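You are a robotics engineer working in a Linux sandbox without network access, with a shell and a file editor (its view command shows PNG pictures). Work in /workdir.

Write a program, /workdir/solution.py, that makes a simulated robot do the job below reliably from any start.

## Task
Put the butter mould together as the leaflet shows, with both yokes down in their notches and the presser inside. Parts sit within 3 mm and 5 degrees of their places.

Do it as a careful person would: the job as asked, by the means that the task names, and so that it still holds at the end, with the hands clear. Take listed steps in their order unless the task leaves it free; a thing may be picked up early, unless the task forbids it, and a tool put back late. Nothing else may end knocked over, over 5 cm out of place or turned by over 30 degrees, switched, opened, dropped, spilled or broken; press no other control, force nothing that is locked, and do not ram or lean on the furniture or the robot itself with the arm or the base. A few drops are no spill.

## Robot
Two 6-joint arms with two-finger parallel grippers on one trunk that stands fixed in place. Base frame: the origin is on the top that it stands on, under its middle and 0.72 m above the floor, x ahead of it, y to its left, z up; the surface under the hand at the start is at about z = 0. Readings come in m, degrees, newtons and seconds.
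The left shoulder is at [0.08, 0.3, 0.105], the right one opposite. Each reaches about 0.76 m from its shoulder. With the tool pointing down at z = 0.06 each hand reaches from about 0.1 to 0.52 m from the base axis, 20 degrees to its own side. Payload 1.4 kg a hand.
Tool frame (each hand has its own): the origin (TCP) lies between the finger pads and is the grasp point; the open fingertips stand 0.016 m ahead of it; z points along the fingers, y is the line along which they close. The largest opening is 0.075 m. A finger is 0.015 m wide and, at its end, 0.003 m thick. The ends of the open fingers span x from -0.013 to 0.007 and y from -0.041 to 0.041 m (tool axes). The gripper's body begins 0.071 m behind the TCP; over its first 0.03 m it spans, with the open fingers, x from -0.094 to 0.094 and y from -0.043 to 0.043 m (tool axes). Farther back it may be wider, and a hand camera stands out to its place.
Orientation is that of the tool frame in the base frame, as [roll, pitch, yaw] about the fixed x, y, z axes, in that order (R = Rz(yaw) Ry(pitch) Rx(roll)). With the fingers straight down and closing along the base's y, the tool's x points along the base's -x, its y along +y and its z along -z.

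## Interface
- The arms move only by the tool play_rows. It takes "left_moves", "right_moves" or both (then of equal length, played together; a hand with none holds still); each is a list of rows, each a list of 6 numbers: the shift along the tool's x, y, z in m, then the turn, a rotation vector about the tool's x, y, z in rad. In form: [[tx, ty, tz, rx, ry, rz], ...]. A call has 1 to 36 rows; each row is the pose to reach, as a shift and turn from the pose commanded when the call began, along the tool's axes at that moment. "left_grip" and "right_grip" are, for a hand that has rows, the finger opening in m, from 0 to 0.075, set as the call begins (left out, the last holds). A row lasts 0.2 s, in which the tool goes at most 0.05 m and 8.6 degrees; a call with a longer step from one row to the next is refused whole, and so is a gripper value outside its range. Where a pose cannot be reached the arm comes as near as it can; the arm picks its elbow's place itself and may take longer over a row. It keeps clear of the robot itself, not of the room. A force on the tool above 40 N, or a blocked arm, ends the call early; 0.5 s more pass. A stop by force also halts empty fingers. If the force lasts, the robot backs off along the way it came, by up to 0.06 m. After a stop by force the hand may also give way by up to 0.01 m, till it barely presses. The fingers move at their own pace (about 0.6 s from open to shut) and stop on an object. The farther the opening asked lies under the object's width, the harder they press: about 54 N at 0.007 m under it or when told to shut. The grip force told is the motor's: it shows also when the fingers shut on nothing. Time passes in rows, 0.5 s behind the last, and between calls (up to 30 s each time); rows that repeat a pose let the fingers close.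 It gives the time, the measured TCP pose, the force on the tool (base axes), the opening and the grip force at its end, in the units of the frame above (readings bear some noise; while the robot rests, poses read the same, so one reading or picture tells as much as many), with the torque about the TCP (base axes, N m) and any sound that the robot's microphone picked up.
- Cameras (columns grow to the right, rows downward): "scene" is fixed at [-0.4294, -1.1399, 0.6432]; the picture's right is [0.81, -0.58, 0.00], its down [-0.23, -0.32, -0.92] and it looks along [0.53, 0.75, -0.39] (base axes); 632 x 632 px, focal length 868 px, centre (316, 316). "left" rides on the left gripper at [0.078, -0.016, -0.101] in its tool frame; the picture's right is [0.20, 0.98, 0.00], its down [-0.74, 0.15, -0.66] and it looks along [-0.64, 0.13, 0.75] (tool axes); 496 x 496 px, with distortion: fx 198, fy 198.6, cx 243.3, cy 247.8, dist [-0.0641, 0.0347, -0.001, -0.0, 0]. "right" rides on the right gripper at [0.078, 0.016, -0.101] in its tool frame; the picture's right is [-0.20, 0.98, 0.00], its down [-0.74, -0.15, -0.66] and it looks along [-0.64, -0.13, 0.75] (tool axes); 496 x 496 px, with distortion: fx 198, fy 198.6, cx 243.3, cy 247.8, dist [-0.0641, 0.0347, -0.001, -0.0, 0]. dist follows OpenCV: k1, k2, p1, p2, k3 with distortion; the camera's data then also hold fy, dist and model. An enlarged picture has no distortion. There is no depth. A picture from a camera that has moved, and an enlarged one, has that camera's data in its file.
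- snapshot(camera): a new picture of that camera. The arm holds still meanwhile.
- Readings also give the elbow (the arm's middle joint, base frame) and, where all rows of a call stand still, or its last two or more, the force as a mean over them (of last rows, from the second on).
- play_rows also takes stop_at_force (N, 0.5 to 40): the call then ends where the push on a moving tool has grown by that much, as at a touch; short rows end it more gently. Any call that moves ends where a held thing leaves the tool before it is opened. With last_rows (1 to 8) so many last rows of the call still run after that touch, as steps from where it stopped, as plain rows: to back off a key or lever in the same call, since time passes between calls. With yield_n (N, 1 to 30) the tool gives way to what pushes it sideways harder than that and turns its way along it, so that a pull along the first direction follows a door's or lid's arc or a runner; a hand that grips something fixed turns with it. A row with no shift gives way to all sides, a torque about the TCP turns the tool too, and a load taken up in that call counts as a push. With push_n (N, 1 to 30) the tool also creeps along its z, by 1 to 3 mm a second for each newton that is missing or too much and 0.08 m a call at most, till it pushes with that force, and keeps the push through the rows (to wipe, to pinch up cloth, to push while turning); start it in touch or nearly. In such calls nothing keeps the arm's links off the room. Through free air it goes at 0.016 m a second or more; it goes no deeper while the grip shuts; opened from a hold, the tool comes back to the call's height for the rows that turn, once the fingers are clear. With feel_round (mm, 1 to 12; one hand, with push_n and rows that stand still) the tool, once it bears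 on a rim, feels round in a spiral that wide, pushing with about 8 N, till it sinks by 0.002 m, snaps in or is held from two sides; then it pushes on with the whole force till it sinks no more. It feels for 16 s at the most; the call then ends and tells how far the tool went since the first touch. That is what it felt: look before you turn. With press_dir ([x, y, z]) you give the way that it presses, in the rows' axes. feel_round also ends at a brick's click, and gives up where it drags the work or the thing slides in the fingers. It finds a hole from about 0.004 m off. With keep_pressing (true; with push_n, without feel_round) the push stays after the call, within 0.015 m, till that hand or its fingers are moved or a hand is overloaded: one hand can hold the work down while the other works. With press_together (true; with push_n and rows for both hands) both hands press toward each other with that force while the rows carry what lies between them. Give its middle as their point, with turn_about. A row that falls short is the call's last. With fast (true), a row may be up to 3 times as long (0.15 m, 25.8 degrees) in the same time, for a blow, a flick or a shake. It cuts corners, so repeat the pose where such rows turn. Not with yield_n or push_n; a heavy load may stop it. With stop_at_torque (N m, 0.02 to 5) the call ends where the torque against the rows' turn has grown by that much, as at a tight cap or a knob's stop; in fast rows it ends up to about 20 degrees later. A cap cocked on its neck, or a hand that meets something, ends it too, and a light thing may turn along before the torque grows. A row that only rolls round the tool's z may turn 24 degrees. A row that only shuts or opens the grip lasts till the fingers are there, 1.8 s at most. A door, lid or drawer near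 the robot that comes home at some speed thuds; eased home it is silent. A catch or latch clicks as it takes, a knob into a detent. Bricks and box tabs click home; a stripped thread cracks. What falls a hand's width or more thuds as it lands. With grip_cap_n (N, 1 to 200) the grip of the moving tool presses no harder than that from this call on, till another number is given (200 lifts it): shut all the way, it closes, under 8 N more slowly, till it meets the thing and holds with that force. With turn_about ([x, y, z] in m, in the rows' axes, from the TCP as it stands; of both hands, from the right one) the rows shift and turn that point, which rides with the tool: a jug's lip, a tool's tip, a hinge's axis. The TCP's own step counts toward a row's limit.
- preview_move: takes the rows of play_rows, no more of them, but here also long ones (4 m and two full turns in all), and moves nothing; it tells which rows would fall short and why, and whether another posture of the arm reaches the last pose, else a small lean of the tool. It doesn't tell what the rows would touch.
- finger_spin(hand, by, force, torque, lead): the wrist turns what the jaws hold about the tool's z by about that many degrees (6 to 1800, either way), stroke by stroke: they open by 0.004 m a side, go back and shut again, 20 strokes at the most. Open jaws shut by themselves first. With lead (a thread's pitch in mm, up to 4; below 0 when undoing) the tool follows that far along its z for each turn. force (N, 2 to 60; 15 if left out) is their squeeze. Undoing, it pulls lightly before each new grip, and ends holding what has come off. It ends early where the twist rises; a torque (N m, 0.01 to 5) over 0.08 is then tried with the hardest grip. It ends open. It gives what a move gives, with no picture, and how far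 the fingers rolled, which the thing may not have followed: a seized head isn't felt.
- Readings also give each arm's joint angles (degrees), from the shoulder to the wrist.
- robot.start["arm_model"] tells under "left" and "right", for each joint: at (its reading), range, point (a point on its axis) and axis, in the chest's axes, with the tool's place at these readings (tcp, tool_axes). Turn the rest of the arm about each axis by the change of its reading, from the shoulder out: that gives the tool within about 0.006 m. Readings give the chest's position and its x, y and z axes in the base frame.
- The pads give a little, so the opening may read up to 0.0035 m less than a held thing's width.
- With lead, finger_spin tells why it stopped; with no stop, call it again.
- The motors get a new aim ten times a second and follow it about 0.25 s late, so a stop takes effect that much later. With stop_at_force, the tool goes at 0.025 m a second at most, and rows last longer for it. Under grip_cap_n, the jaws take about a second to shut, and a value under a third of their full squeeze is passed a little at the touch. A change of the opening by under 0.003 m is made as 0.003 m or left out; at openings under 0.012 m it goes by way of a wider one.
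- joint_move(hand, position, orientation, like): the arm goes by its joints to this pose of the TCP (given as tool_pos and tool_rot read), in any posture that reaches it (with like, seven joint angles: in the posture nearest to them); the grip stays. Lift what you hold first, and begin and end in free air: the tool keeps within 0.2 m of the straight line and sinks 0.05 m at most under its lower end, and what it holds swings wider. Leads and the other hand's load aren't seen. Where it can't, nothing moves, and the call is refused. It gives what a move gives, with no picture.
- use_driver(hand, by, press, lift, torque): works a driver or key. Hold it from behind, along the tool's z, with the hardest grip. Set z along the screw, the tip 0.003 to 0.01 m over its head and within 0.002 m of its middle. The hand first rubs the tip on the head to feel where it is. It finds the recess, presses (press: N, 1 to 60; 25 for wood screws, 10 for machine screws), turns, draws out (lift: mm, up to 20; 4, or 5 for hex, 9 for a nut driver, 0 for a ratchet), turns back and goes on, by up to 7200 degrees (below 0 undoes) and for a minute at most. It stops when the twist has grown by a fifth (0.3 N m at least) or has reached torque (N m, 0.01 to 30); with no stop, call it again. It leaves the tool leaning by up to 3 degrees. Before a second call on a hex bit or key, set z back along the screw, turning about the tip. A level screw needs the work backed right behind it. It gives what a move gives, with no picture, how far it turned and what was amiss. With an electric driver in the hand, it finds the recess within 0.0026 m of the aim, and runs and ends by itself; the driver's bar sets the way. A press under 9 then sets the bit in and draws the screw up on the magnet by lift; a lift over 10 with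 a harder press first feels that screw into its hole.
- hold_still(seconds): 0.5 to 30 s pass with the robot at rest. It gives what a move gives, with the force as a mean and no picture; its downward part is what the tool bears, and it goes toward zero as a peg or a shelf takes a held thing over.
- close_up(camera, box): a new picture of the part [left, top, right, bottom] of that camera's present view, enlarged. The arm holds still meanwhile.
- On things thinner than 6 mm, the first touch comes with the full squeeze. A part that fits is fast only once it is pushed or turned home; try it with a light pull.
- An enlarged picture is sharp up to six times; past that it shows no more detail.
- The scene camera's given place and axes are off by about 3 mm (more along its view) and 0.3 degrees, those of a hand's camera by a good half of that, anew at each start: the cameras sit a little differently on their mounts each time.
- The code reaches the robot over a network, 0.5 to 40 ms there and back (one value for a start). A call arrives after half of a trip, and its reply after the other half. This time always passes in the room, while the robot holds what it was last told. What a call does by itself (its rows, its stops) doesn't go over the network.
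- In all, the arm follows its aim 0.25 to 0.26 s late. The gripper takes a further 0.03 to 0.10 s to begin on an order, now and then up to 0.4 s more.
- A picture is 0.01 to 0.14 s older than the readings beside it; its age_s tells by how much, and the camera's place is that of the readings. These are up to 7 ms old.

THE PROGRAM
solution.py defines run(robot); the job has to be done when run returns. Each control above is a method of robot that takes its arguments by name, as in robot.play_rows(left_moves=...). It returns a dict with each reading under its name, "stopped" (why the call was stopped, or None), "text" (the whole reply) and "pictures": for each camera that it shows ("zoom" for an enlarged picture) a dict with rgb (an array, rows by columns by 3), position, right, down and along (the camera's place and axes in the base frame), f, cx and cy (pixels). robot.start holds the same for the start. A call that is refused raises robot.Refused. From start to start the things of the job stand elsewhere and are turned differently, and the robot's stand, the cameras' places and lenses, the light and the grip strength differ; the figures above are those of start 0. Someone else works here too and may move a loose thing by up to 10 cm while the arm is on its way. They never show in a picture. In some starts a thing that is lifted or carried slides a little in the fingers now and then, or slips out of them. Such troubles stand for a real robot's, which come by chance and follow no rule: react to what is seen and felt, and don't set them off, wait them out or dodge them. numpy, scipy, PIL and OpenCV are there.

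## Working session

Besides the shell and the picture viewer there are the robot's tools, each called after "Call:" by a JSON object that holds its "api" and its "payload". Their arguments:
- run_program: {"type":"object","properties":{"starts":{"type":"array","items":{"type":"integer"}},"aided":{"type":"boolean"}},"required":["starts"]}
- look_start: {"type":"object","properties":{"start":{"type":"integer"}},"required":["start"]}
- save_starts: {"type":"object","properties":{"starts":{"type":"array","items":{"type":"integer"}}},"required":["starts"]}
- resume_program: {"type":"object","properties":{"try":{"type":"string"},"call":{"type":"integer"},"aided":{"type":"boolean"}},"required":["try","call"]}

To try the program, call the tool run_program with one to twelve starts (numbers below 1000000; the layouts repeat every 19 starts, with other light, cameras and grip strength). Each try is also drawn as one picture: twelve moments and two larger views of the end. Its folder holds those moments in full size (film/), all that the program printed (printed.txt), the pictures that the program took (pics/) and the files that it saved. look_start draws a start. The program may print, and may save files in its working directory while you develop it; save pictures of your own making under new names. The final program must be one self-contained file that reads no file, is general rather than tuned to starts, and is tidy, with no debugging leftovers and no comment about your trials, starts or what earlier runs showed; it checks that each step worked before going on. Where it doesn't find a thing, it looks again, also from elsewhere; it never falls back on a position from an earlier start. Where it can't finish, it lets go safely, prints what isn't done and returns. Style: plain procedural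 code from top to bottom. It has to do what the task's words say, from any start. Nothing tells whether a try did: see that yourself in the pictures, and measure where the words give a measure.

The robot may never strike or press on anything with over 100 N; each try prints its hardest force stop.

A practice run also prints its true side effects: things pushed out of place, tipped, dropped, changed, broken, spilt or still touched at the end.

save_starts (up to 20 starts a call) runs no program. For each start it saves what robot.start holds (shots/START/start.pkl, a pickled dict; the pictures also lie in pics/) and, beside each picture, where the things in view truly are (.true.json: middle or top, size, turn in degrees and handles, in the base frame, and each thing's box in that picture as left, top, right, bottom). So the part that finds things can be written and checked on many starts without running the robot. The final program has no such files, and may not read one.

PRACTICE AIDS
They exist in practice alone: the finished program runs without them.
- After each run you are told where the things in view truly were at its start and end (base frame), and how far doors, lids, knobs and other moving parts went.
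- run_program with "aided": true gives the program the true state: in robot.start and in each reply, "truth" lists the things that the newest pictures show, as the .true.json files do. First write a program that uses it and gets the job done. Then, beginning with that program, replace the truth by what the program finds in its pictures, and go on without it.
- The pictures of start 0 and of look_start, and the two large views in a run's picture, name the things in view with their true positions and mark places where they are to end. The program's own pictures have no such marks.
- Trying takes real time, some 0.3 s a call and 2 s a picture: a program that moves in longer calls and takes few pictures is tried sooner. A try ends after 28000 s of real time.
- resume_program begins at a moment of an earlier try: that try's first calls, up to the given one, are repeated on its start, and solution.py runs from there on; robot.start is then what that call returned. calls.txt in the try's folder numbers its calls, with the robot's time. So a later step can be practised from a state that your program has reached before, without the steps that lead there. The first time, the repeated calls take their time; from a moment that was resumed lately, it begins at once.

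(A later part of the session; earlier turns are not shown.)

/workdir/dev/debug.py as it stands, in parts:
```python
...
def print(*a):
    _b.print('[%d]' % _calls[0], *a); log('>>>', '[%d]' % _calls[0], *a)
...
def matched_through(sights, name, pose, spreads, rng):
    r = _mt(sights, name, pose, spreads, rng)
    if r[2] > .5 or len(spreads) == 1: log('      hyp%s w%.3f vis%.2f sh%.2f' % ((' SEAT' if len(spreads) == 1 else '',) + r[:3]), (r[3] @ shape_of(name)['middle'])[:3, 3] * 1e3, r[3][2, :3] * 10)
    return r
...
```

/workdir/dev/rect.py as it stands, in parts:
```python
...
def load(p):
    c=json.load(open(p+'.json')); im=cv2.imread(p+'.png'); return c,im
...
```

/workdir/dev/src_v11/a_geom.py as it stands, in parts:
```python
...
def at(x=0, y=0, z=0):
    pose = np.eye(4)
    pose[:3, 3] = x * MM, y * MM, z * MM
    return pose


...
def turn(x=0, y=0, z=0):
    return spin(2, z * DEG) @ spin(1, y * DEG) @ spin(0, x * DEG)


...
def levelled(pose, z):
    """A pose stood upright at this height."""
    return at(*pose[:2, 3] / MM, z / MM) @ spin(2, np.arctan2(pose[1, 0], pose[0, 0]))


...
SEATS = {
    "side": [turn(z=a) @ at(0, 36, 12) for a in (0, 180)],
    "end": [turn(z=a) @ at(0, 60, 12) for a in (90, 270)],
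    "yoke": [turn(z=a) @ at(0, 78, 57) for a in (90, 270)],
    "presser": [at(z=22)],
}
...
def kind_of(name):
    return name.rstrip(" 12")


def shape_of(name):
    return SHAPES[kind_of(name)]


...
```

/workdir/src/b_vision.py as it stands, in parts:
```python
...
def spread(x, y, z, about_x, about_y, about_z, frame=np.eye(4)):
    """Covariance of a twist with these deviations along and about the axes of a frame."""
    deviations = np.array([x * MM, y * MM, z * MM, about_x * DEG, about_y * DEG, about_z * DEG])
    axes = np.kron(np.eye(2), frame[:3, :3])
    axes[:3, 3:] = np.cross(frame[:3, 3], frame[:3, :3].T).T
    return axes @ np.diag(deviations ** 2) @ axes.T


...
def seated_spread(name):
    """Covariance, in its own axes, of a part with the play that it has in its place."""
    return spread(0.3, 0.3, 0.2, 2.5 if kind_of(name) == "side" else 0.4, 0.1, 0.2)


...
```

```bash
cd /workdir; cat dev/debug.py; echo ------; cat dev/x_fitdrops.py; echo ------; cat dev/fitdropkinds; echo -----; cat dev/fd_lib.py; echo -----; cat dev/fd_cache.py; echo -----; cat dev/t_fd2.py; echo ----; cat dev/t_fd3.py; ls runs | tail -30; ls /tmp/fd_* | head -50
```

```text
# ===== development patch =====
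import time as _time, pickle as _pickle, builtins as _b
np.set_printoptions(precision=1, suppress=True, linewidth=200)
exec(open('/workdir/dev/overlay.py').read())
_n = [0]; _calls = [0]
def log(*a):
    with open('log.txt', 'a') as f: _b.print(*a, file=f)
def print(*a):
    _b.print('[%d]' % _calls[0], *a); log('>>>', '[%d]' % _calls[0], *a)
class _Counted:
    def __init__(s, r): s.r = r; s.start = r.start; s.Refused = r.Refused; s.truth = None; s.places = {}
    def __getattr__(s, k):
        f = getattr(s.r, k)
        def g(**kw):
            _calls[0] += 1; r = f(**kw); s.reply = r
            if r.get('truth'): s.truth = r['truth']
            odd = [l[:160] for l in r['text'].split('\n') if 'short' in l or 'thud' in l or 'sound' in l.lower()]
            if r.get('stopped') or odd: print('  !!', k, r.get('stopped'), odd[:2])
            return r
        return g
_new_state = new_state
def new_state(robot): return _new_state(_Counted(robot))
_update = update
def update(state, view):
    _pickle.dump(({k: v for k, v in state.items() if k in ('belief', 'rng', 'surveyed', 'arms', 'lost', 'trusted')}, view['camera'], _calls[0], state['robot'].truth), open('u%03d.pkl' % (_n[0] + 1), 'wb'))
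    return _update(state, view)
_KIND = (('base', 'base'), ('side', 'side'), (' end', 'end'), ('yoke', 'yoke'), ('press', 'presser'))
def truth_errors(state):
    b = state['belief']; P = standing(b); out = []; E = []
    for a in state['arms'].values():
        if a['load']: P[a['load']] = held_pose(state, a)
    for t in state['robot'].truth or []:
        k = [k for key, k in _KIND if key in t['name']]
        if not k: continue
        c = [(moved(T, shape_of(n)['bounds'].mean(1)[None])[0] - t['centre'], n) for n, T in P.items() if kind_of(n) == k[0]]
        if c:
            e, n = min(c, key=lambda x: norm(x[0])); E.append((n, e, np.array(t['centre']), t['tilt']))
    E = [x for x in E if x[0] not in state['lost']]
    if not E: return ''
    near = [e for n, e, c, _ in E if n == 'base' and norm(e) < .012] or [np.median([e for n, e, c, _ in E], 0)]
    for n, e, c, tilt in E:
        d = e - near[0] * [1, 1, 0]
        if b['on'][n] in HANDS: d = d @ P[n][:3, :3]
        if norm(d) > (.0025 if b['on'][n] else .009): out.append('%s%s' % (n.replace(' ', ''), (d * 1e3).round().astype(int)))
        bt = np.degrees(np.arccos(P[n][2, 2].clip(-1, 1)))
        if abs(tilt - bt) > 2 or tilt > 1 and b['on'][n] == 'base': out.append('%s-tilt%d/%d' % (n.replace(' ', ''), tilt, round(bt)))
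    return ' ERR ' + ' '.join(out) if out else ''
_look = look
def look(state, camera, *a):
    t = _time.time(); view = _look(state, camera, *a); _n[0] += 1
    rgb = (view['colours'] - 12).clip(0, 255).astype('u1')
    cv2.imwrite('v%03d.jpg' % _n[0], overlay(state['belief'], view, rgb, 1.6 if rgb.shape[0] < 560 else 1.25))
    log('  look', _n[0], 'c%d' % _calls[0], camera, ' '.join('%s:%d/%.2f' % (k.replace(' ', ''), *v) for k, v in view['seen'].items() if v[0] > 15 and (v[1] < .6 or k == 'base' or state['belief']['on'].get(k) in HANDS)),
        'LOST %s' % sorted(state['lost']) if state['lost'] else '', truth_errors(state) if state['surveyed'] else '')
    return view
def dump(state, name):
    _pickle.dump({k: v for k, v in state.items() if k != 'robot'}, open(name + '.pkl', 'wb'))
def undump(robot, path):
    state = _pickle.load(open(path, 'rb')); state['robot'] = _Counted(robot)
    state.setdefault('lost', set()); state.setdefault('dropped', {}); state.setdefault('hint', {}); state.setdefault('near', {}); state.setdefault('tried', []); state.setdefault('setbacks', 0)
    for a in state['arms'].values(): a.setdefault('tried', [])
    return state
_seat = [None]
def rep(state, arm, tag):
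    if not _seat[0] or not arm['load']: return
    seat, same, (sx, sy) = _seat[0]; p = at(*np.multiply(WAYS[kind_of(arm['load'])][0], (sx, sy, 1)))
    e = twist_of(inv(state['belief']['pose']['base'] @ seat @ p) @ held_pose(state, arm) @ same @ p) * (sx, sy, 1, sy, sx, sx * sy)
    log('     ', tag, e[:3] * 1e3, np.degrees(e[3:]), 'F', state['robot'].reply.get(arm['hand'] + '_wrist_force', ''))
_fit = fit
def fit(state, arm, seat, same, mirror):
    dump(state, 'fit%03d' % _calls[0]); log(' fit', arm['load'], 'call', _calls[0], arm['hand'], mirror, 'hold', inv(state['belief']['pose'][arm['load']])[:3, 3] * 1e3)
    _seat[0] = (seat, same, mirror); b0 = state['belief']['pose']['base']
    try: _fit(state, arm, seat, same, mirror)
    finally:
        rep(state, arm, 'end')
        e = twist_of(inv(b0) @ state['belief']['pose']['base']); log('  base moved', e[:2] * 1e3, '%.1f' % np.degrees(e[5]), 'q', np.degrees(arm['q']).round())
        _seat[0] = None
_lead_along = lead_along
STEPWISE = False
def lead_along(state, arm, poses, forces):
    k = kind_of(arm['load'])
    if len(poses) == sum(s[7] for s in WAYS[k][2]) and np.ptp(poses[:, 2, 3]) > .005:
        rep(state, arm, 'hover')
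        if STEPWISE:
            held = state["belief"]["pose"][arm["load"]]; i = 0
            path = motor_joints(state["belief"], arm, poses @ inv(held))
            aims = leading(arm, path + np.array([force * pressing(arm, q, held) for q, force in zip(path, forces)]))
            for st in WAYS[k][2][1:]:
                play(state, arm, aims[i:i + st[7]]); i += st[7]; rep(state, arm, st[:7])
            return
    _lead_along(state, arm, poses, forces); rep(state, arm, 'led')
def _timed(f):
    def g(*a, **k):
        t = _time.time(); r = f(*a, **k)
        if _time.time() - t > 3: log('  (%s %.1fs)' % (f.__name__, _time.time() - t))
        return r
    return g
choose_grasp = _timed(choose_grasp); route = _timed(route); best_spot = _timed(best_spot); search_upright = _timed(search_upright)
_settle = settle
def settle(state, arm, tool, point, tol):
    r = _settle(state, arm, tool, point, tol)
    e = twist_of(inv(true_tool(state["belief"], arm, arm["q"]) @ point) @ tool @ point)
    if r > 1.5: log('  settle', e[:3] * 1e3, np.degrees(e[3:]))
    return r
_go_on = go_on
def go_on(state):
    dump(state, 'st%03d' % _calls[0])
    try: return _go_on(state)
    except Setback: raise
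    except Exception:
        import traceback; print('BUG', traceback.format_exc()); raise
_pick = pick
def pick(state, arm, name, hold):
    log('TAKE', name, arm['hand'], 'call', _calls[0], hold[:3, 3] * 1e3, hold[:3, 2]); return _pick(state, arm, name, hold)
_stand_down = stand_down
def stand_down(state, arm, *a):
    log('STAND', arm['load'], 'call', _calls[0]); return _stand_down(state, arm, *a)
_leans = leans
def leans(state, seat):
    r = _leans(state, seat)
    if _seat[0]: log('      leans %.1f %.1f' % r)
    return r
_update2 = update
def update(state, view):
    before = dict(state['belief']['pose']); _update2(state, view)
    for n, p in before.items():
        d = twist_of(inv(p) @ state['belief']['pose'][n]) * [1e3, 1e3, 1e3, 57, 57, 57]
        if state['surveyed'] and (norm(d[:3]) > (2.8 if state['belief']['on'][n] else 7) or abs(d[4:]).max() > 3): log('   SHIFTED', n, 'held' if state['belief']['on'][n] in HANDS else '', d)
_search = search_tumbled
def search_tumbled(state, view, name, *a):
    t = _time.time(); r = _search(state, view, name, *a)
    if r:
        p = state['belief']['pose'][name]; log('   FOUND', name, (p @ shape_of(name)['middle'])[:3, 3] * 1e3, 'up', p[2, :3] * 10, '%.1fs' % (_time.time() - t))
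    else: log('   sought', name, 'near', state['near'][name] * 1e3, '%.1fs' % (_time.time() - t))
    return r
_nudge = nudge
def nudge(state, name):
    log('NUDGE', name, 'call', _calls[0]); return _nudge(state, name)
_som = seek_on_mould
_mt = matched_through
def matched_through(sights, name, pose, spreads, rng):
    r = _mt(sights, name, pose, spreads, rng)
    if r[2] > .5 or len(spreads) == 1: log('      hyp%s w%.3f vis%.2f sh%.2f' % ((' SEAT' if len(spreads) == 1 else '',) + r[:3]), (r[3] @ shape_of(name)['middle'])[:3, 3] * 1e3, r[3][2, :3] * 10)
    return r
def seek_on_mould(state, name, dropped):
    _som(state, name, dropped); b = state['belief']
    log('MOULD', name, 'seated' if b['on'].get(name) == 'base' else 'none' if name not in b['pose'] else 'caught %s %s' % ((b['pose'][name] @ shape_of(name)['middle'])[:3, 3] * 1e3, b['pose'][name][2, :3] * 10))
------


# ===== forced drops over the mould (practice only) =====
_seed = int(abs(_time.time() * 1e6)) % 1000003
_drng = np.random.default_rng(_seed)
_chance = eval(open('/workdir/dev/fitdropkinds').read())
_todrop = {k: int(_drng.random() < p) for k, p in _chance.items()}
_skip = {k: int(_drng.integers(0, 1 if k == 'presser' else 2)) for k in _chance}
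_lead3 = lead_along
def lead_along(state, arm, poses, forces):
    k = kind_of(arm['load'])
    if _todrop.get(k) and len(poses) == sum(s[7] for s in WAYS[k][2]) and np.ptp(poses[:, 2, 3]) > .005:
        if _skip[k]: _skip[k] -= 1
        else:
            _todrop[k] = 0; n = int(max(_drng.integers(-len(poses) // 4, len(poses) + 1), 0)); name = arm['load']
            if n: _lead3(state, arm, poses[:n], forces[:n])
            p = held_pose(state, arm); log('DROP', name, 'row', n, 'of', len(poses), 'at', p[:3, 3] * 1e3, 'call', _calls[0])
            arm['load'] = None; relax(state, arm)
            set_fingers(state, arm, arm['thickness'] + .008)
            rise(state, arm, {'side': 45, 'end': 45, 'yoke': 18, 'presser': 40}[k])
            arm['load'] = name; state['belief']['pose'][name] = inv(true_tool(state['belief'], arm, arm['q'])) @ p
            try: set_fingers(state, arm, 0)
            finally: dump(state, 'drop%03d' % _calls[0])
            raise Setback('forced drop was caught again')
    _lead3(state, arm, poses, forces)
_seek3 = seek
def seek(state, name):
    try: _seek3(state, name)
    except Setback as e:
        if 'not found' in str(e): state['setbacks'] += 6
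        raise
_search3 = search_tumbled
def search_tumbled(state, view, name, *a):
    dump(state, 'se%03d' % (_n[0] + 1))
    r = _search3(state, view, name, *a)
    for t in state['robot'].truth or []:
        if kind_of(name)[:5] in t['name'].split()[-1] and norm(np.array(t['centre'])[:2] - state['belief']['pose'].get('base', np.eye(4))[:2, 3]) < .16 and not state.get('told') == (name, _n[0] // 8):
            log('      truth', t['name'], np.array(t['centre']) * 1e3, 'tilt', t['tilt'], 'yaw', t['yaw'])
    state['told'] = (name, _n[0] // 8)
    return r
------
{'side':.6,'end':.8,'yoke':.9,'presser':1}
-----
exec(open('/workdir/dev/lib.py').read())
import re
def cases(pattern, first=6):
    """(run, name, last pose, [look numbers])"""
    out=[]
    for d in sorted(glob.glob('/workdir/runs/'+pattern)):
        run=os.path.basename(d); L=open(d+'/log.txt').read().split('\n'); look=0
        for i,l in enumerate(L):
            m=re.match(r'  look (\d+)',l)
            if m: look=int(m.group(1))
            m=re.match(r'DROP (.*) row (\d+).* call (\d+)',l)
            if m:
                name=m.group(1); call=int(m.group(3))
                f=min((f for f in glob.glob(d+'/drop*.pkl') if int(re.findall(r'drop(\d+)',f)[-1])>call),key=lambda f:int(re.findall(r'drop(\d+)',f)[-1]),default=None)
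                ff=max((f for f in glob.glob(d+'/fit*.pkl') if int(re.findall(r'fit(\d+)',f)[-1])<=call),key=lambda f:int(re.findall(r'fit(\d+)',f)[-1]))
                looks=[]
                for l2 in L[i+1:]:
                    if l2.startswith('TAKE') or l2.startswith('NUDGE'): break
                    m2=re.match(r'  look (\d+)',l2)
                    if m2: looks.append(int(m2.group(1)))
                xyz=np.array(re.findall(r'at \[(.*?)\]',l)[0].split(),float)
                out.append(dict(run=run,name=name,row=int(m.group(2)),xyz=xyz,looks=looks[:first],drop=f,fit=ff,log=L[i::-1]))
    return out
def view_of(run,n,name):
    st,cam,pic,truth=load_look(run,n)
    forget(st['belief'],name); st['lost']={name}
    view=make_view(st['belief'],cam,pic,st['arms']); update(st,view)
    return st,view,truth
def true_centre(st,truth,name,near):
    key={'side':'side','end':' end','yoke':'yoke','presser':'press'}[kind_of(name)]
    base=[t for t in truth if 'base' in t['name']]
    off=(np.array(base[0]['centre'])-st['belief']['pose']['base'][:3,3])*[1,1,0] if base else 0
    ts=[t for t in truth if key in t['name']]
    if not ts: return None
    t=min(ts,key=lambda t:norm((np.array(t['centre'])-off-near)[:2]))
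    return (np.array(t['centre'])-off,t['tilt'],t['yaw']) if norm((np.array(t['centre'])-off-near)[:2])<.05 else None
def last_pose(c):
    st=pickle.load(open(c['fit'],'rb')); kind=kind_of(c['name']); base=st['belief']['pose']['base']
    mirror=eval(re.search(r'\(-?1, -?1\)',[l for l in c['log'] if l.startswith(' fit')][0]).group(0))
    poses=np.concatenate([way_of(kind,mirror)[0][:1],way_of(kind,mirror,True)[0]])
    ps=[base@seat@poses[c['row']] for seat in SEATS[kind]]
    p=min(ps,key=lambda p:norm(p[:3,3]*1e3-c['xyz'])).copy(); p[:3,3]=c['xyz']*1e-3
    return p
-----
exec(open('/workdir/dev/fd_lib.py').read())
from multiprocessing import Pool
def job(c):
    f='/tmp/fd_%s_%s.pkl'%(c['run'],c['name'].replace(' ',''))
    if os.path.exists(f): return
    name=c['name']; last=last_pose(c); S=[]; tcs=[]
    for n in c['looks'][:5]:
        st,view,truth=view_of(c['run'],n,name); b=st['belief']; add_backdrop(b,view); S.append((b,view))
        tc=true_centre(st,truth,name,last[:3,3])
        if tc: tcs.append((moved(inv(b['pose']['base']),tc[0][None])[0],tc[1]))
    base0=pickle.load(open(c['fit'],'rb'))['belief']['pose']['base']
    pickle.dump((c['run'],name,c['row'],inv(base0)@last,S,np.median([t[0] for t in tcs],0),tcs[0][1]),open(f,'wb'))
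if __name__=='__main__':
    with Pool(2) as p: p.map(job,cases(sys.argv[1]))
-----
exec(open('/workdir/dev/fd_lib.py').read())
from multiprocessing import Pool
def through(sights,name,pose,covs,rng):
    shape=shape_of(name)
    for cov in covs:
        R=[]
        for belief,view in sights:
            trial=copy.deepcopy(belief); put(trial,name,pose,cov,'base')
            trial,seen=match(trial,view,[name],rng)
            pose,cov=trial['pose'][name],trial['cov'][np.ix_(SLOT[name],SLOT[name])]
            R.append((*seen[name],cover(shape,standing(trial)[name][None],view)[0]))
    R=np.array(R); n=R[:,0].sum(); share=R[:,0]@R[:,1]/max(n,1); shown=n/len(R)/len(shape['points']); cv=R[:,2].mean()
    return shown*(share-.65)+.2*cv,share,shown,cv,pose
def job(f):
    run,name,row,last,S,tc,tilt=pickle.load(open(f,'rb')); S=S[:4]; kind=kind_of(name); shape=shape_of(name); rng=np.random.default_rng(0); t=time.time()
    seat=min(SEATS[kind],key=lambda s:norm((s-last)[:2,3])); m=shape['middle']
    hs=np.arange(seat[2,3],last[2,3]+.008,.012); res=[]
    for p in [levelled(p,z) for p in (seat,last) for z in hs]:
        r=through(S,name,p,[spread(5,5,5,4,4,5,m),spread(.7,.7,.7,.7,.7,.7,m)],rng)
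        res.append((*r[:4],norm((r[4]@m)[:3,3]-tc)*1e3,(r[4]@m)[2,3]*1e3,np.degrees(np.arccos(r[4][2,2]))))
    res.sort(reverse=True)
    r=through(S,name,seat,[spread(.3,.3,.2,2.5 if kind=='side' else .4,.1,.2)],rng)
    f=lambda r:'w%.3f sh%.2f vis%.2f cov%.2f e%.0f z%.0f/%.0f'%r
    bad=[r for r in res if r[4]>=5]
    return '%s %-7s z%.0f/%d %.0fs| seat w%.3f sh%.2f vis%.2f cov%.2f | best %s | bad %s'%(run[-4:],name,tc[2]*1e3,tilt,time.time()-t,*r[:4],f(res[0]),f(bad[0]) if bad else '-')
if __name__=='__main__':
    with Pool(2) as p:
        for o in p.imap(job,sorted(glob.glob('/tmp/fd_*.pkl'),key=lambda f:f.split('_')[-1])): print(o)
----
exec(open('/workdir/dev/t_fd2.py').read().split('def job')[0])
rows=[]
for f in sys.argv[1:]:
    run,name,row,last,S,tc,tilt=pickle.load(open(glob.glob('/tmp/fd_*%s*.pkl'%f)[0],'rb')); S=S[:4]; shape=shape_of(name); m=shape['middle']; rng=np.random.default_rng(0)
    p=levelled(last,0) if 'end' in name else at(); p[:3,3]=tc-m[:3,3]
    r=through(S,name,p,[spread(2,2,1,1,1,5,m),spread(.7,.7,.7,.7,.7,.7,m)],rng); print(f,r[:4],(r[4]@m)[:3,3]*1e3,tc*1e3)
    ims=[]
    for b,v in S:
        t=copy.deepcopy(b); put(t,name,r[4],spread(.1,.1,.1,.1,.1,.1),'base')
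        im=overlay(t,v,(v['colours']-12).clip(0,255).astype('u1'),2,[name])
        c=project(v,moved(from_world(t,v)@standing(t)[name]@m,np.zeros((1,3))))[0]*2; h=230 if v['camera']!='scene' else 330
        c=np.clip(c,h,im.shape[0]-h).astype(int); ims.append(cv2.resize(im[c[1]-h:c[1]+h,c[0]-h:c[0]+h],(380,380),interpolation=cv2.INTER_AREA))
    rows.append(np.hstack(ims))
cv2.imwrite('/tmp/sheet.png',np.vstack(rows))
053_start5008
053_start5009
053_start5010
053_start5011
053_start5012
054_start5010
055_start6001
055_start6002
055_start6003
055_start6004
055_start6005
055_start6006
055_start6007
055_start6008
055_start6009
055_start6010
055_start6011
055_start6012
056_start6013
056_start6014
056_start6015
056_start6016
056_start6017
056_start6018
056_start6019
056_start6020
056_start6021
056_start6022
056_start6023
056_start6024
/tmp/fd_055_start6001_side1.pkl
/tmp/fd_055_start6002_side1.pkl
/tmp/fd_055_start6003_end2.pkl
/tmp/fd_055_start6004_presser.pkl
/tmp/fd_055_start6004_yoke2.pkl
/tmp/fd_055_start6005_side2.pkl
/tmp/fd_055_start6005_yoke2.pkl
/tmp/fd_055_start6006_end2.pkl
/tmp/fd_055_start6006_presser.pkl
/tmp/fd_055_start6006_side2.pkl
/tmp/fd_055_start6006_yoke1.pkl
/tmp/fd_055_start6007_end1.pkl
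/tmp/fd_055_start6007_presser.pkl
/tmp/fd_055_start6007_side1.pkl
/tmp/fd_055_start6008_side2.pkl
/tmp/fd_055_start6009_end2.pkl
/tmp/fd_055_start6009_presser.pkl
/tmp/fd_055_start6009_yoke2.pkl
/tmp/fd_055_start6010_side2.pkl
/tmp/fd_055_start6011_end2.pkl
/tmp/fd_055_start6011_presser.pkl
/tmp/fd_055_start6011_yoke2.pkl
/tmp/fd_055_start6012_end1.pkl
```

```bash
cd /workdir; cat dev/lg.sh; cat dev/lib.py; cat dev/sheet.py; cat dev/measure.py; df -h /workdir | tail -1; du -sh runs
```

```text
#!/bin/sh
# lg.sh run : condensed log
grep -v " led \| hover " /workdir/runs/$1/log.txt | sed 's/ F .*//; s/ERR *$//' | awk '/^  look/ && !/ERR|LOST|SHIFT/ {next} {print}' | cut -c1-${2:-140}
import glob,pickle,json,sys,os,time
src=''.join(open(f).read() for f in sorted(glob.glob('/workdir/src/*.py')))
exec(compile(src,'src','exec'))
np.set_printoptions(precision=2,suppress=True,linewidth=200)
def overlay(belief,view,rgb,scale=2,names=None):
    im=cv2.resize(np.ascontiguousarray(rgb[:,:,::-1]),None,fx=scale,fy=scale,interpolation=cv2.INTER_CUBIC)
    m=cv2.resize(view['open'].astype('u1'),None,fx=scale,fy=scale); cv2.drawContours(im,cv2.findContours(m,cv2.RETR_LIST,cv2.CHAIN_APPROX_NONE)[0],-1,(255,80,0),1)
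    e=visible_edges(belief,view,names or list(in_camera(belief,view)[0]))
    if len(e['name']):
        px,nr,_=linearise(belief,view,e); off,cl=nearest_ridges(view,e,px,nr,2)
        for u,o,c in zip(px,off,cl): cv2.circle(im,tuple(np.round(((u+.5)*scale-.5)*4).astype(int)),4,(0,255,0) if abs(o)<1 and c>.5 else (0,0,255),-1,cv2.LINE_AA,2)
    return im
def truth_poses(truth):
    B={}; n={}
    for t in truth:
        c=t['centre']; nm=t['name']; a=t['yaw']
        for key,k,z,da in(('base','base',0,0),('side','side',8,0),(' end','end',8,90),('yoke','yoke',0,90),('press','presser',0,0),('leaf','leaflet',0,0)):
            if key in nm: B.setdefault(k,[]).append(at(c[0]*1e3,c[1]*1e3,z)@turn(z=a+da))
    return B
from PIL import Image
def load_look(run,n,offset=0):
    st,cam,call,truth=pickle.load(open('/workdir/runs/%s/u%03d.pkl'%(run,n),'rb'))
    fs=sorted(glob.glob('/workdir/runs/%s/pics/*_zoom.png'%run))
    f=sorted(fs,key=lambda x:int(os.path.basename(x).split('_')[0]))[n-1]
    pic=json.load(open(f[:-4]+'.json')); pic['rgb']=np.array(Image.open(f).convert('RGB'))
    st.setdefault('lost',set()); st.setdefault('hint',{})
    return st,cam,pic,truth
import sys
from PIL import Image, ImageDraw
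run=sys.argv[1]; cols=int(sys.argv[2]); W=int(sys.argv[3]); ids=sys.argv[4:]
im=Image.new('RGB',(W*cols,W*((len(ids)+cols-1)//cols)))
    f=f'/workdir/runs/{run}/{i}.jpg' if i[0]=='v' else f'/workdir/runs/{run}/pics/{int(i):03d}_zoom.png'
    a=Image.open(f).convert('RGB').resize((W,W))
    ImageDraw.Draw(a).text((4,4),str(i),fill=(255,255,0))
    im.paste(a,(k%cols*W,k//cols*W))
im.save('/tmp/sheet.png')
import sys,numpy as np
# one line a try: start, then x y z yaw of base, side, end, yoke, side, end, yoke, presser (mm, degrees)
for l in sys.stdin:
    v=np.array(l.split(),float); P=v[1:].reshape(8,4); b=P[0]; a=np.radians(b[3]); R=np.array([[np.cos(a),np.sin(a)],[-np.sin(a),np.cos(a)]])
    want=[(0,36,50),(60,0,50),(78,0,76)]*2+[(0,0,72)]
    loc=(P[1:,:2]-b[:2])@R.T
    e=np.c_[np.abs(loc),P[1:,2]]-want; yaw=np.abs((P[1:,3]-b[3]+90)%180-90)
    opposite=all(loc[i]@loc[i+3]<0 for i in range(3))
    inward=all((abs((P[1+i,3]-b[3]+180)%360-180)<90)==(loc[i,1]>0) for i in (0,3))
    print(int(v[0]),'worst %.1f mm, %d deg'%(np.linalg.norm(e,axis=1).max(),yaw.max()),'opposite',opposite,'housings inward',inward)
/dev/vda        252G   31G   51G  38% /
27G	runs
```

```bash
cd /workdir; for s in 6013 6014 6015 6016 6017 6018 6019 6020 6021 6022 6023 6024; do echo "=== $s"; grep -E "^DROP|^MOULD|SEAT|>>>" runs/056_start$s/log.txt | cut -c1-150 | head -30; done
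```

```text
=== 6013
DROP end 2 row 11 of 36 at [270.1 -49.9  74.7] call 148
>>> [152] Setback: end 2 has left the fingers
      hyp SEAT w-0.024 vis0.27 sh0.40 [60.2  0.  49.6] [ 0. -0. 10.]
MOULD end 2 none
>>> [243] Setback: end 2 is not found
>>> [292] Setback: end 2 is not found
>>> [293] Not done: end 2, yoke 1, yoke 2, presser
=== 6014
DROP side 1 row 29 of 29 at [ 310.6 -304.2   14.2] call 80
>>> [84] Setback: side 1 has left the fingers
      hyp SEAT w0.069 vis0.27 sh0.86 [ -0.3 -36.2  49.3] [ 0.  -0.1 10. ]
MOULD side 1 seated
DROP yoke 1 row 13 of 44 at [ 289.  -209.2   80.5] call 176
>>> [180] Setback: yoke 1 has left the fingers
      hyp SEAT w-0.108 vis0.34 sh0.25 [-78.    0.2  76.1] [ 0. -0. 10.]
MOULD yoke 1 caught [ 291.  -213.6   81.7] [ 0.  -6.8  7.3]
DROP presser row 0 of 19 at [ 346.6 -286.5  111.1] call 318
>>> [322] Setback: presser has left the fingers
      hyp SEAT w-0.066 vis0.13 sh0.15 [-0. -0. 68.] [ 0.  0. 10.]
MOULD presser caught [ 341.6 -289.1  132.4] [ 0.2  0.1 10. ]
>>> [335] Setback: presser is not between the fingers
>>> [383] Setback: presser is not found
>>> [388] Setback: presser is not seen where it should be
>>> [393] Setback: presser is not seen where it should be
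>>> [404] Setback: presser is not seen where it should be
>>> [405] Not done: presser
=== 6015
DROP side 1 row 27 of 29 at [ 424.5 -171.8   16.3] call 98
>>> [102] Setback: side 1 has left the fingers
      hyp SEAT w0.086 vis0.27 sh0.82 [ -0.3 -36.4  49.4] [-0.  -0.1 10. ]
MOULD side 1 seated
DROP end 2 row 23 of 36 at [ 370.4 -127.8   71.8] call 133
>>> [137] Setback: end 2 has left the fingers
      hyp SEAT w-0.046 vis0.28 sh0.29 [-59.7   0.2  49.5] [-0.  0. 10.]
MOULD end 2 caught [ 366.4 -127.8   64.2] [-1.   0.2 10. ]
>>> [189] Setback: end 1 has not found both housings
>>> [221] Setback: end 1 has not found both housings
>>> [240] Setback: end 2 is not between the fingers
>>> [283] Setback: end 1 has not found both housings
>>> [309] Setback: end 1 has not found both housings
DROP presser row 4 of 19 at [ 427.8 -136.    90.8] call 503
>>> [507] Setback: presser has left the fingers
      hyp SEAT w0.014 vis0.16 sh0.74 [ 0.1 -0.2 68. ] [ 0.  0. 10.]
MOULD presser seated
>>> [518] The mould is put together.
=== 6016
DROP side 1 row 26 of 29 at [407.3  25.   17.4] call 41
>>> [45] Setback: side 1 has left the fingers
      hyp SEAT w0.064 vis0.21 sh0.83 [ 0.4 36.1 49.6] [-0.  0. 10.]
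MOULD side 1 seated
>>> [89]   !! play_rows stopped in row 10 (right hand): the held thing left the tool; the commanded pose is now the measured one []
>>> [91] Setback: side 2 has left the fingers
MOULD side 2 none
DROP end 1 row 33 of 36 at [435.4 -34.1  72. ] call 188
>>> [192] Setback: end 1 has left the fingers
      hyp SEAT w0.103 vis0.28 sh0.79 [59.9 -0.2 49.5] [-0.  0. 10.]
MOULD end 1 seated
DROP yoke 1 row 14 of 44 at [464.3 -47.5  80.8] call 276
>>> [280] Setback: yoke 1 has left the fingers
      hyp SEAT w-0.106 vis0.40 sh0.29 [77.8  0.4 76.1] [ 0.  0. 10.]
MOULD yoke 1 none
>>> [318] Setback: yoke 1 is not seen where it should be
>>> [323] Setback: yoke 1 is not seen where it should be
>>> [336] Setback: yoke 1 is not seen where it should be
>>> [343] Setback: yoke 1 has been moved
>>> [348] Setback: yoke 1 has been moved
>>> [409] Setback: yoke 1 is not found
>>> [410] Not done: yoke 1, presser
=== 6017
DROP side 1 row 19 of 29 at [292.7 -21.2  16.6] call 93
>>> [97] Setback: side 1 has left the fingers
      hyp SEAT w-0.014 vis0.27 sh0.54 [ -0.1 -35.8  49.7] [-0.   0.1 10. ]
MOULD side 1 caught [294.1 -18.6  54.7] [-0.6 -0.  10. ]
>>> [136] Setback: side 1 did not go home
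DROP end 1 row 6 of 36 at [301.9  37.7  71.6] call 205
>>> [209] Setback: end 1 has left the fingers
      hyp SEAT w-0.048 vis0.19 sh0.33 [-60.   -0.2  49.5] [ 0.  0. 10.]
MOULD end 1 caught [300.9  37.7  57.3] [ 0.1  0.  10. ]
>>> [263] Setback: end 1 did not go home
>>> [282] Setback: end 1 did not go home
DROP yoke 1 row 44 of 44 at [366.  -61.1  56.6] call 400
>>> [404] Setback: yoke 1 has left the fingers
      hyp SEAT w0.162 vis0.35 sh0.95 [78.4  0.3 76.1] [ 0. -0. 10.]
MOULD yoke 1 seated
DROP presser row 16 of 19 at [322.8   1.2  72.4] call 435
>>> [439] Setback: presser has left the fingers
      hyp SEAT w0.006 vis0.10 sh0.70 [ 0.1 -0.2 67.9] [-0. -0. 10.]
MOULD presser seated
>>> [451] The mould is put together.
=== 6018
DROP side 2 row 22 of 29 at [ 301.2 -235.    19.5] call 38
>>> [42] Setback: side 2 has left the fingers
      hyp SEAT w0.125 vis0.36 sh0.86 [ 0.2 35.9 49.4] [ 0. -0. 10.]
MOULD side 2 seated
DROP yoke 2 row 31 of 44 at [ 296.5 -308.5   60.1] call 157
>>> [161] Setback: yoke 2 has left the fingers
      hyp SEAT w-0.038 vis0.47 sh0.42 [78.4  0.2 76.2] [ 0.  -0.1 10. ]
MOULD yoke 2 caught [ 298.7 -314.5   79. ] [ 0.  -3.3  9.4]
DROP presser row 18 of 19 at [ 263.5 -245.    67.3] call 286
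>>> [290] Setback: presser has left the fingers
      hyp SEAT w-0.013 vis0.15 sh0.56 [ 0.1 -0.4 67.9] [-0. -0. 10.]
MOULD presser none
>>> [344] Setback: presser is not found
>>> [392] Setback: presser is not found
>>> [393] Not done: presser
=== 6019
DROP side 2 row 0 of 29 at [254.7 -62.5  37.3] call 39
>>> [43] Setback: side 2 has left the fingers
      hyp SEAT w-0.012 vis0.27 sh0.48 [ 0.1 36.2 49.7] [ 0.  -0.1 10. ]
MOULD side 2 caught [258.  -57.3  54.4] [-0.6 -0.1 10. ]
DROP end 1 row 8 of 36 at [308.7 -72.9  76.6] call 157
>>> [161] Setback: end 1 has left the fingers
      hyp SEAT w-0.011 vis0.25 sh0.42 [60.1  0.1 49.5] [ 0. -0. 10.]
MOULD end 1 caught [303.5 -77.5  62.6] [ 0.3 -0.2 10. ]
DROP yoke 2 row 31 of 44 at [356.1 -60.6  61.3] call 278
>>> [282] Setback: yoke 2 has left the fingers
      hyp SEAT w0.204 vis0.43 sh0.91 [78.2 -0.4 76. ] [-0.  0. 10.]
MOULD yoke 2 seated
DROP presser row 6 of 19 at [275.8 -84.6  89. ] call 307
>>> [311] Setback: presser has left the fingers
      hyp SEAT w0.022 vis0.10 sh0.86 [-0.1  0.1 67.9] [-0. -0. 10.]
MOULD presser seated
>>> [323] The mould is put together.
=== 6020
DROP end 2 row 0 of 36 at [ 247.2 -162.5  101.5] call 124
>>> [128] Setback: end 2 has left the fingers
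      hyp SEAT w-0.110 vis0.29 sh0.33 [-60.2   0.2  49.6] [-0. -0. 10.]
MOULD end 2 caught [ 248.9 -170.7   58. ] [0.3 1.5 9.9]
DROP yoke 1 row 24 of 44 at [286.  -63.2  62.7] call 237
>>> [241] Setback: yoke 1 has left the fingers
      hyp SEAT w-0.087 vis0.44 sh0.35 [78.3 -0.  76.1] [ 0. -0. 10.]
MOULD yoke 1 caught [288.4 -56.4  76.8] [ 0.4 -3.1  9.5]
>>> [253] Setback: yoke 1 is not seen where it should be
>>> [289] Setback: yoke 1 faces the other way
>>> [318] Setback: there is no room to set yoke 1 down
>>> [318] Setback: there is no room to set yoke 1 down
>>> [318] Setback: there is no room to set yoke 1 down
>>> [318] Setback: there is no room to set yoke 1 down
>>> [318] Setback: there is no room to set yoke 1 down
>>> [318] Setback: there is no room to set yoke 1 down
>>> [318] Setback: there is no room to set yoke 1 down
>>> [318] Setback: there is no room to set yoke 1 down
>>> [318] Setback: there is no room to set yoke 1 down
>>> [318] Setback: there is no room to set yoke 1 down
>>> [318] Setback: there is no room to set yoke 1 down
>>> [328] Not done: yoke 1, presser
=== 6021
DROP side 2 row 5 of 29 at [ 359.5 -179.1   23.3] call 42
>>> [46] Setback: side 2 has left the fingers
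      hyp SEAT w-0.063 vis0.34 sh0.45 [  1.4 -34.9  49.5] [ 0.   0.3 10. ]
MOULD side 2 caught [ 358.4 -177.3   54.7] [-0.5  0.1 10. ]
DROP end 2 row 28 of 36 at [ 395.4 -114.1   73.9] call 157
>>> [161] Setback: end 2 has left the fingers
      hyp SEAT w-0.025 vis0.25 sh0.25 [-60.   -0.1  49.5] [ 0. -0. 10.]
MOULD end 2 caught [ 392.  -114.3   65.2] [ 0.8 -0.7  9.9]
>>> [209] Setback: end 1 has not found both housings
>>> [242] Setback: end 1 has not found both housings
>>> [292] Setback: end 1 has not found both housings
>>> [320] Setback: end 1 has not found both housings
>>> [369] Setback: end 1 has not found both housings
>>> [398] Setback: end 1 has not found both housings
>>> [401]   !! play_rows stopped in row 21 (right hand): the held thing left the tool; the commanded pose is now the measured one []
>>> [403] Setback: end 1 has left the fingers
MOULD end 1 none
DROP yoke 1 row 25 of 44 at [ 394.5 -102.2   64.2] call 548
>>> [552] Setback: yoke 1 has left the fingers
      hyp SEAT w-0.146 vis0.45 sh0.28 [-78.    0.1  76. ] [-0. -0. 10.]
MOULD yoke 1 none
>>> [610] Setback: yoke 1 is not found
>>> [658] Setback: yoke 1 is not found
>>> [659] Not done: yoke 1, presser
=== 6022
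DROP side 2 row 16 of 29 at [ 238.7 -150.4   17.9] call 77
>>> [81] Setback: side 2 has left the fingers
      hyp SEAT w-0.113 vis0.33 sh0.26 [ -0.3 -35.4  49.5] [-0.   0.1 10. ]
MOULD side 2 caught [ 237.9 -149.3   55.2] [-0.6  0.  10. ]
DROP end 2 row 35 of 36 at [ 296.7 -147.8   67.8] call 133
>>> [137] Setback: end 2 has left the fingers
      hyp SEAT w-0.011 vis0.31 sh0.36 [60.7 -0.1 49.5] [-0.  -0.1 10. ]
MOULD end 2 caught [ 295.  -150.    84.5] [-0.7 -0.4 10. ]
>>> [183] Setback: end 1 has not found both housings
>>> [210] Setback: end 1 has not found both housings
DROP yoke 1 row 22 of 44 at [ 323.1 -167.3   64.6] call 377
>>> [381] Setback: yoke 1 has left the fingers
      hyp SEAT w-0.078 vis0.47 sh0.39 [77.6 -0.  75.9] [-0.   0.1 10. ]
MOULD yoke 1 none
>>> [405]   !! play_rows stopped in row 34 (right hand): the held thing left the tool; the commanded pose is now the measured one ['heard: thud']
>>> [407] Setback: yoke 1 has left the fingers
MOULD yoke 1 none
DROP presser row 5 of 19 at [ 250.3 -116.4   95.3] call 487
>>> [491] Setback: presser has left the fingers
      hyp SEAT w-0.008 vis0.14 sh0.60 [-0.1 -0.6 67.8] [-0.  0. 10.]
MOULD presser caught [ 244.7 -116.6  123.6] [-0.2  0.  10. ]
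>>> [502] Setback: presser is not seen where it should be
>>> [507] Setback: presser is not seen where it should be
>>> [512] Setback: presser is not seen where it should be
>>> [523] Setback: the fingers did not close on presser
>>> [526] Setback: presser is not seen where it should be
>>> [539] Setback: presser is not between the fingers
>>> [544] Setback: presser is not seen where it should be
>>> [567] Setback: presser is not seen where it should be
>>> [572] Setback: presser is not seen where it should be
=== 6023
DROP end 1 row 5 of 36 at [376.6 -72.5  75.8] call 147
>>> [151] Setback: end 1 has left the fingers
      hyp SEAT w-0.023 vis0.23 sh0.38 [59.9  0.3 49.5] [ 0.  0. 10.]
MOULD end 1 caught [371.5 -72.6  60.6] [-0.3  0.2 10. ]
DROP yoke 2 row 37 of 44 at [396.3 -40.8  57.9] call 212
>>> [216] Setback: yoke 2 has left the fingers
      hyp SEAT w0.209 vis0.42 sh0.95 [78.1  0.  75.9] [ 0.   0.1 10. ]
MOULD yoke 2 seated
DROP presser row 5 of 19 at [353.8 -99.5  89.6] call 297
>>> [301] Setback: presser has left the fingers
      hyp SEAT w-0.004 vis0.13 sh0.62 [ 0.2  0.2 68. ] [ 0. -0. 10.]
MOULD presser seated
>>> [312] The mould is put together.
=== 6024
DROP side 1 row 16 of 29 at [370.5  89.2  17.1] call 38
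>>> [42] Setback: side 1 has left the fingers
      hyp SEAT w-0.008 vis0.33 sh0.50 [-0.2 36.  49.8] [-0. -0. 10.]
MOULD side 1 caught [372.3  88.   54.3] [-0.5 -0.1 10. ]
>>> [113] Setback: side 2 is not seen where it should be
DROP end 1 row 28 of 36 at [316.5  58.9  67.7] call 153
>>> [157] Setback: end 1 has left the fingers
      hyp SEAT w-0.086 vis0.30 sh0.27 [-60.2  -0.   49.5] [ 0. -0. 10.]
MOULD end 1 caught [314.6  55.3  64.4] [1.1 0.1 9.9]
DROP yoke 1 row 42 of 44 at [456.9  59.4  59.5] call 309
>>> [313] Setback: yoke 1 has left the fingers
      hyp SEAT w0.222 vis0.48 sh0.85 [78.3 -0.2 75.9] [ 0.  0. 10.]
MOULD yoke 1 caught [457.4  60.3  74.6] [-0.1 -0.3 10. ]
DROP presser row 11 of 19 at [371.2  58.3  86.3] call 394
>>> [398] Setback: presser has left the fingers
      hyp SEAT w0.009 vis0.15 sh0.71 [ 0.1  0.4 68. ] [ 0. -0. 10.]
MOULD presser seated
>>> [410] The mould is put together.
```

```bash
cd /workdir; time python dev/fd_cache.py '056_*' 2>&1 | tail -5; ls /tmp/fd_056* | wc -l
```

```text
37
real	5m57.789s
user	11m37.053s
sys	0m4.187s
```

```bash
cd /workdir; cat > dev/t_fd5.py <<'EOF'
exec(open('/workdir/dev/fd_lib.py').read())
from multiprocessing import Pool
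def job(f):
    run,name,row,last,S,tc,tilt=pickle.load(open(f,'rb')); S=S[:4]; kind=kind_of(name); shape=shape_of(name); rng=np.random.default_rng(0); t=time.time()
    seat=min(SEATS[kind],key=lambda s:norm((s-last)[:2,3])); m=shape['middle']
    hs=np.arange(seat[2,3],last[2,3]+.008,.012); res=[]
    P=[('lev',levelled(p,z)) for p in (seat,last) for z in hs]
    top=at(z=22)
    for a in (-65,-45,-20,20,45,65):
        for dy in (-10,0,10):
            p=levelled(last,seat[2,3]+.008)@top@at(0,dy,0)@turn(x=a)@inv(top)
            p[2,3]+=0
            P.append(('a%d/%d'%(a,dy),p))
    P.append(('last',last))
    for tag,p in P:
        r=matched_through(S,name,p,[spread(5,5,5,4,4,5,m) if tag=='lev' else spread(5,5,5,10,4,5,m),spread(.7,.7,.7,.7,.7,.7,m)],rng)
        res.append((*r[:3],norm((r[3]@m)[:3,3]-tc)*1e3,np.degrees(np.arccos(r[3][2,2])),tag))
    res.sort(reverse=True)
    r=matched_through(S,name,seat,[seated_spread(name)],rng)
    f=lambda r:'w%.3f vis%.2f sh%.2f e%.0f t%.0f %s'%r
    good=[x for x in res if x[3]<4]; bad=[x for x in res if x[3]>=4]
    d=(inv(seat)@np.r_[tc,1])[:3]*1e3
    l=(inv(seat)@last@m)[:3,3]*1e3
    return '%s row%d true %s/%d last %s %.0fs| seat w%.3f vis%.2f sh%.2f\n     good %s\n     bad %s'%(run[-4:],row,d.round(),tilt,l.round(),time.time()-t,*r[:3],'; '.join(map(f,good[:5])),f(bad[0]) if bad else '-')
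if __name__=='__main__':
    with Pool(2) as p:
        for o in p.imap(job,sorted(glob.glob('/tmp/fd_*yoke*.pkl'))): print(o,flush=True)
EOF
time python dev/t_fd5.py
```

```text
6004 row18 true [-0. -7. 24.]/44 last [-1. -4. 27.] 42s| seat w-0.147 vis0.47 sh0.28
     good w0.160 vis0.46 sh0.82 e2 t46 a-65/10; w0.127 vis0.46 sh0.74 e3 t36 last; w0.126 vis0.46 sh0.74 e3 t36 a-20/0; w0.124 vis0.46 sh0.74 e3 t35 a-20/-10; w0.123 vis0.46 sh0.73 e3 t36 a-20/10
     bad w0.002 vis0.57 sh0.61 e17 t49 a45/10
6005 row30 true [-0. -0. 19.]/0 last [ 1.  0. 24.] 53s| seat w0.218 vis0.44 sh0.90
     good w0.236 vis0.44 sh0.94 e1 t2 lev; w0.236 vis0.44 sh0.94 e1 t2 lev; w0.236 vis0.44 sh0.94 e1 t2 lev; w0.236 vis0.44 sh0.94 e1 t2 a20/0; w0.236 vis0.44 sh0.94 e1 t2 lev
     bad w0.013 vis0.54 sh0.56 e15 t83 a65/0
6006 row41 true [-2. -0. 19.]/0 last [-1.  2. 19.] 28s| seat w0.161 vis0.41 sh0.89
     good w0.156 vis0.37 sh0.91 e1 t1 lev; w0.156 vis0.37 sh0.91 e1 t1 lev; w0.156 vis0.37 sh0.91 e1 t1 last; w0.156 vis0.37 sh0.91 e1 t1 a-20/10
     bad w-0.012 vis0.35 sh0.53 e13 t27 a-20/-10
6009 row0 true [-13.   2.  31.]/60 last [-10.   2.  72.] 26s| seat w-0.198 vis0.48 sh0.19
     good w0.242 vis0.47 sh0.92 e2 t60 a65/-10; w0.214 vis0.47 sh0.87 e3 t59 a45/-10
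     bad w0.081 vis0.41 sh0.60 e8 t58 a65/0
6011 row35 true [-0. -0. 19.]/0 last [-2.  2. 22.] 40s| seat w0.178 vis0.47 sh0.81
     good w0.171 vis0.47 sh0.80 e1 t1 lev; w0.169 vis0.47 sh0.79 e1 t1 lev; w0.027 vis0.44 sh0.52 e3 t3 a-20/0
     bad w0.088 vis0.44 sh0.64 e6 t15 a20/0
6014 row13 true [-1.  8. 24.]/44 last [-1.  6. 41.] 38s| seat w-0.108 vis0.33 sh0.25
     good w0.137 vis0.32 sh0.87 e2 t43 a45/0; w0.137 vis0.32 sh0.87 e2 t43 a45/10; w0.135 vis0.32 sh0.87 e2 t43 a20/-10; w0.132 vis0.32 sh0.86 e2 t43 a65/0; w0.124 vis0.32 sh0.83 e2 t43 a65/-10
     bad w-0.030 vis0.32 sh0.47 e18 t57 a-65/-10
6016 row14 true [-1.  7. 25.]/46 last [-2.  6. 42.] 47s| seat w-0.106 vis0.40 sh0.29
     good w0.168 vis0.43 sh0.85 e1 t44 a45/10; w0.168 vis0.43 sh0.85 e1 t44 a45/-10; w0.168 vis0.43 sh0.85 e1 t44 a45/0; w0.167 vis0.43 sh0.85 e1 t45 a65/0; w0.164 vis0.43 sh0.84 e1 t45 a65/-10
     bad w-0.072 vis0.43 sh0.51 e6 t24 a20/0
6017 row44 true [-1. -0. 19.]/0 last [-0. -1. 19.] 40s| seat w0.162 vis0.35 sh0.95
     good w0.163 vis0.35 sh0.95 e1 t0 a20/0; w0.163 vis0.35 sh0.95 e1 t1 a-20/10; w0.161 vis0.35 sh0.95 e1 t1 a20/10; w0.161 vis0.35 sh0.95 e1 t0 a-20/0; w0.161 vis0.35 sh0.95 e1 t0 lev
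     bad w-0.014 vis0.40 sh0.55 e14 t79 a-65/-10
6018 row31 true [ 1. -3. 23.]/21 last [-0. -2. 21.] 33s| seat w-0.035 vis0.47 sh0.43
     good w0.238 vis0.45 sh0.95 e1 t19 a-20/0; w0.238 vis0.45 sh0.95 e1 t19 a-20/10; w0.238 vis0.45 sh0.95 e1 t19 last; w0.237 vis0.46 sh0.95 e1 t20 a-45/0; w0.235 vis0.46 sh0.95 e1 t19 lev
     bad w-0.052 vis0.46 sh0.44 e8 t48 a-45/-10
6019 row31 true [ 1.  0. 19.]/0 last [-2.  2. 22.] 29s| seat w0.203 vis0.43 sh0.91
     good w0.216 vis0.42 sh0.93 e1 t2 a-20/-10; w0.216 vis0.42 sh0.93 e1 t2 lev; w0.215 vis0.42 sh0.93 e1 t2 lev; w0.215 vis0.42 sh0.93 e1 t2 a-20/0; w0.215 vis0.42 sh0.93 e1 t2 a20/-10
     bad w0.050 vis0.47 sh0.62 e11 t42 a45/10
6020 row24 true [ 0. -3. 22.]/26 last [ 0. -6. 23.] 41s| seat w-0.089 vis0.44 sh0.35
     good w0.171 vis0.36 sh0.90 e1 t25 a-20/0; w0.170 vis0.37 sh0.90 e1 t25 last; w0.169 vis0.36 sh0.90 e1 t25 a-20/10; w0.006 vis0.41 sh0.53 e4 t15 lev; w-0.112 vis0.44 sh0.35 e4 t12 a20/10
     bad w0.079 vis0.45 sh0.67 e4 t39 a-45/10
6021 row25 true [-1. -5. 14.]/43 last [-0. -6. 25.] 41s| seat w-0.144 vis0.45 sh0.29
     good 
     bad w0.051 vis0.39 sh0.65 e9 t43 a-45/10
6022 row22 true [-1.  8. 25.]/47 last [-1.  7. 25.] 24s| seat w-0.078 vis0.47 sh0.39
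     good w0.182 vis0.49 sh0.83 e1 t45 a20/-10; w0.178 vis0.49 sh0.82 e1 t45 last; w0.163 vis0.50 sh0.79 e1 t46 a45/0; w0.158 vis0.50 sh0.78 e1 t46 a45/-10; w0.155 vis0.50 sh0.77 e1 t46 a65/-10
     bad w-0.059 vis0.50 sh0.42 e14 t67 a-65/-10
6023 row37 true [-0. -1. 19.]/0 last [-1.  1. 19.] 24s| seat w0.209 vis0.42 sh0.95
     good w0.225 vis0.43 sh0.97 e4 t2 a-20/-10; w0.222 vis0.42 sh0.98 e3 t2 a-20/0; w0.222 vis0.42 sh0.97 e3 t2 last; w0.221 vis0.42 sh0.97 e3 t2 lev; w0.221 vis0.42 sh0.97 e3 t2 lev
     bad w0.075 vis0.43 sh0.65 e5 t47 a-45/0
6024 row42 true [-0.  1. 19.]/0 last [ 0. -0. 22.] 9s| seat w0.222 vis0.48 sh0.85
     good w0.274 vis0.50 sh0.94 e2 t2 a-20/-10; w0.274 vis0.50 sh0.94 e2 t2 lev; w0.273 vis0.49 sh0.94 e2 t2 a20/10; w0.272 vis0.50 sh0.94 e2 t2 a20/-10; w0.271 vis0.49 sh0.94 e2 t2 lev
     bad w0.108 vis0.58 sh0.69 e11 t43 a45/10
real	4m21.511s
user	8m36.501s
sys	0m0.750s
```

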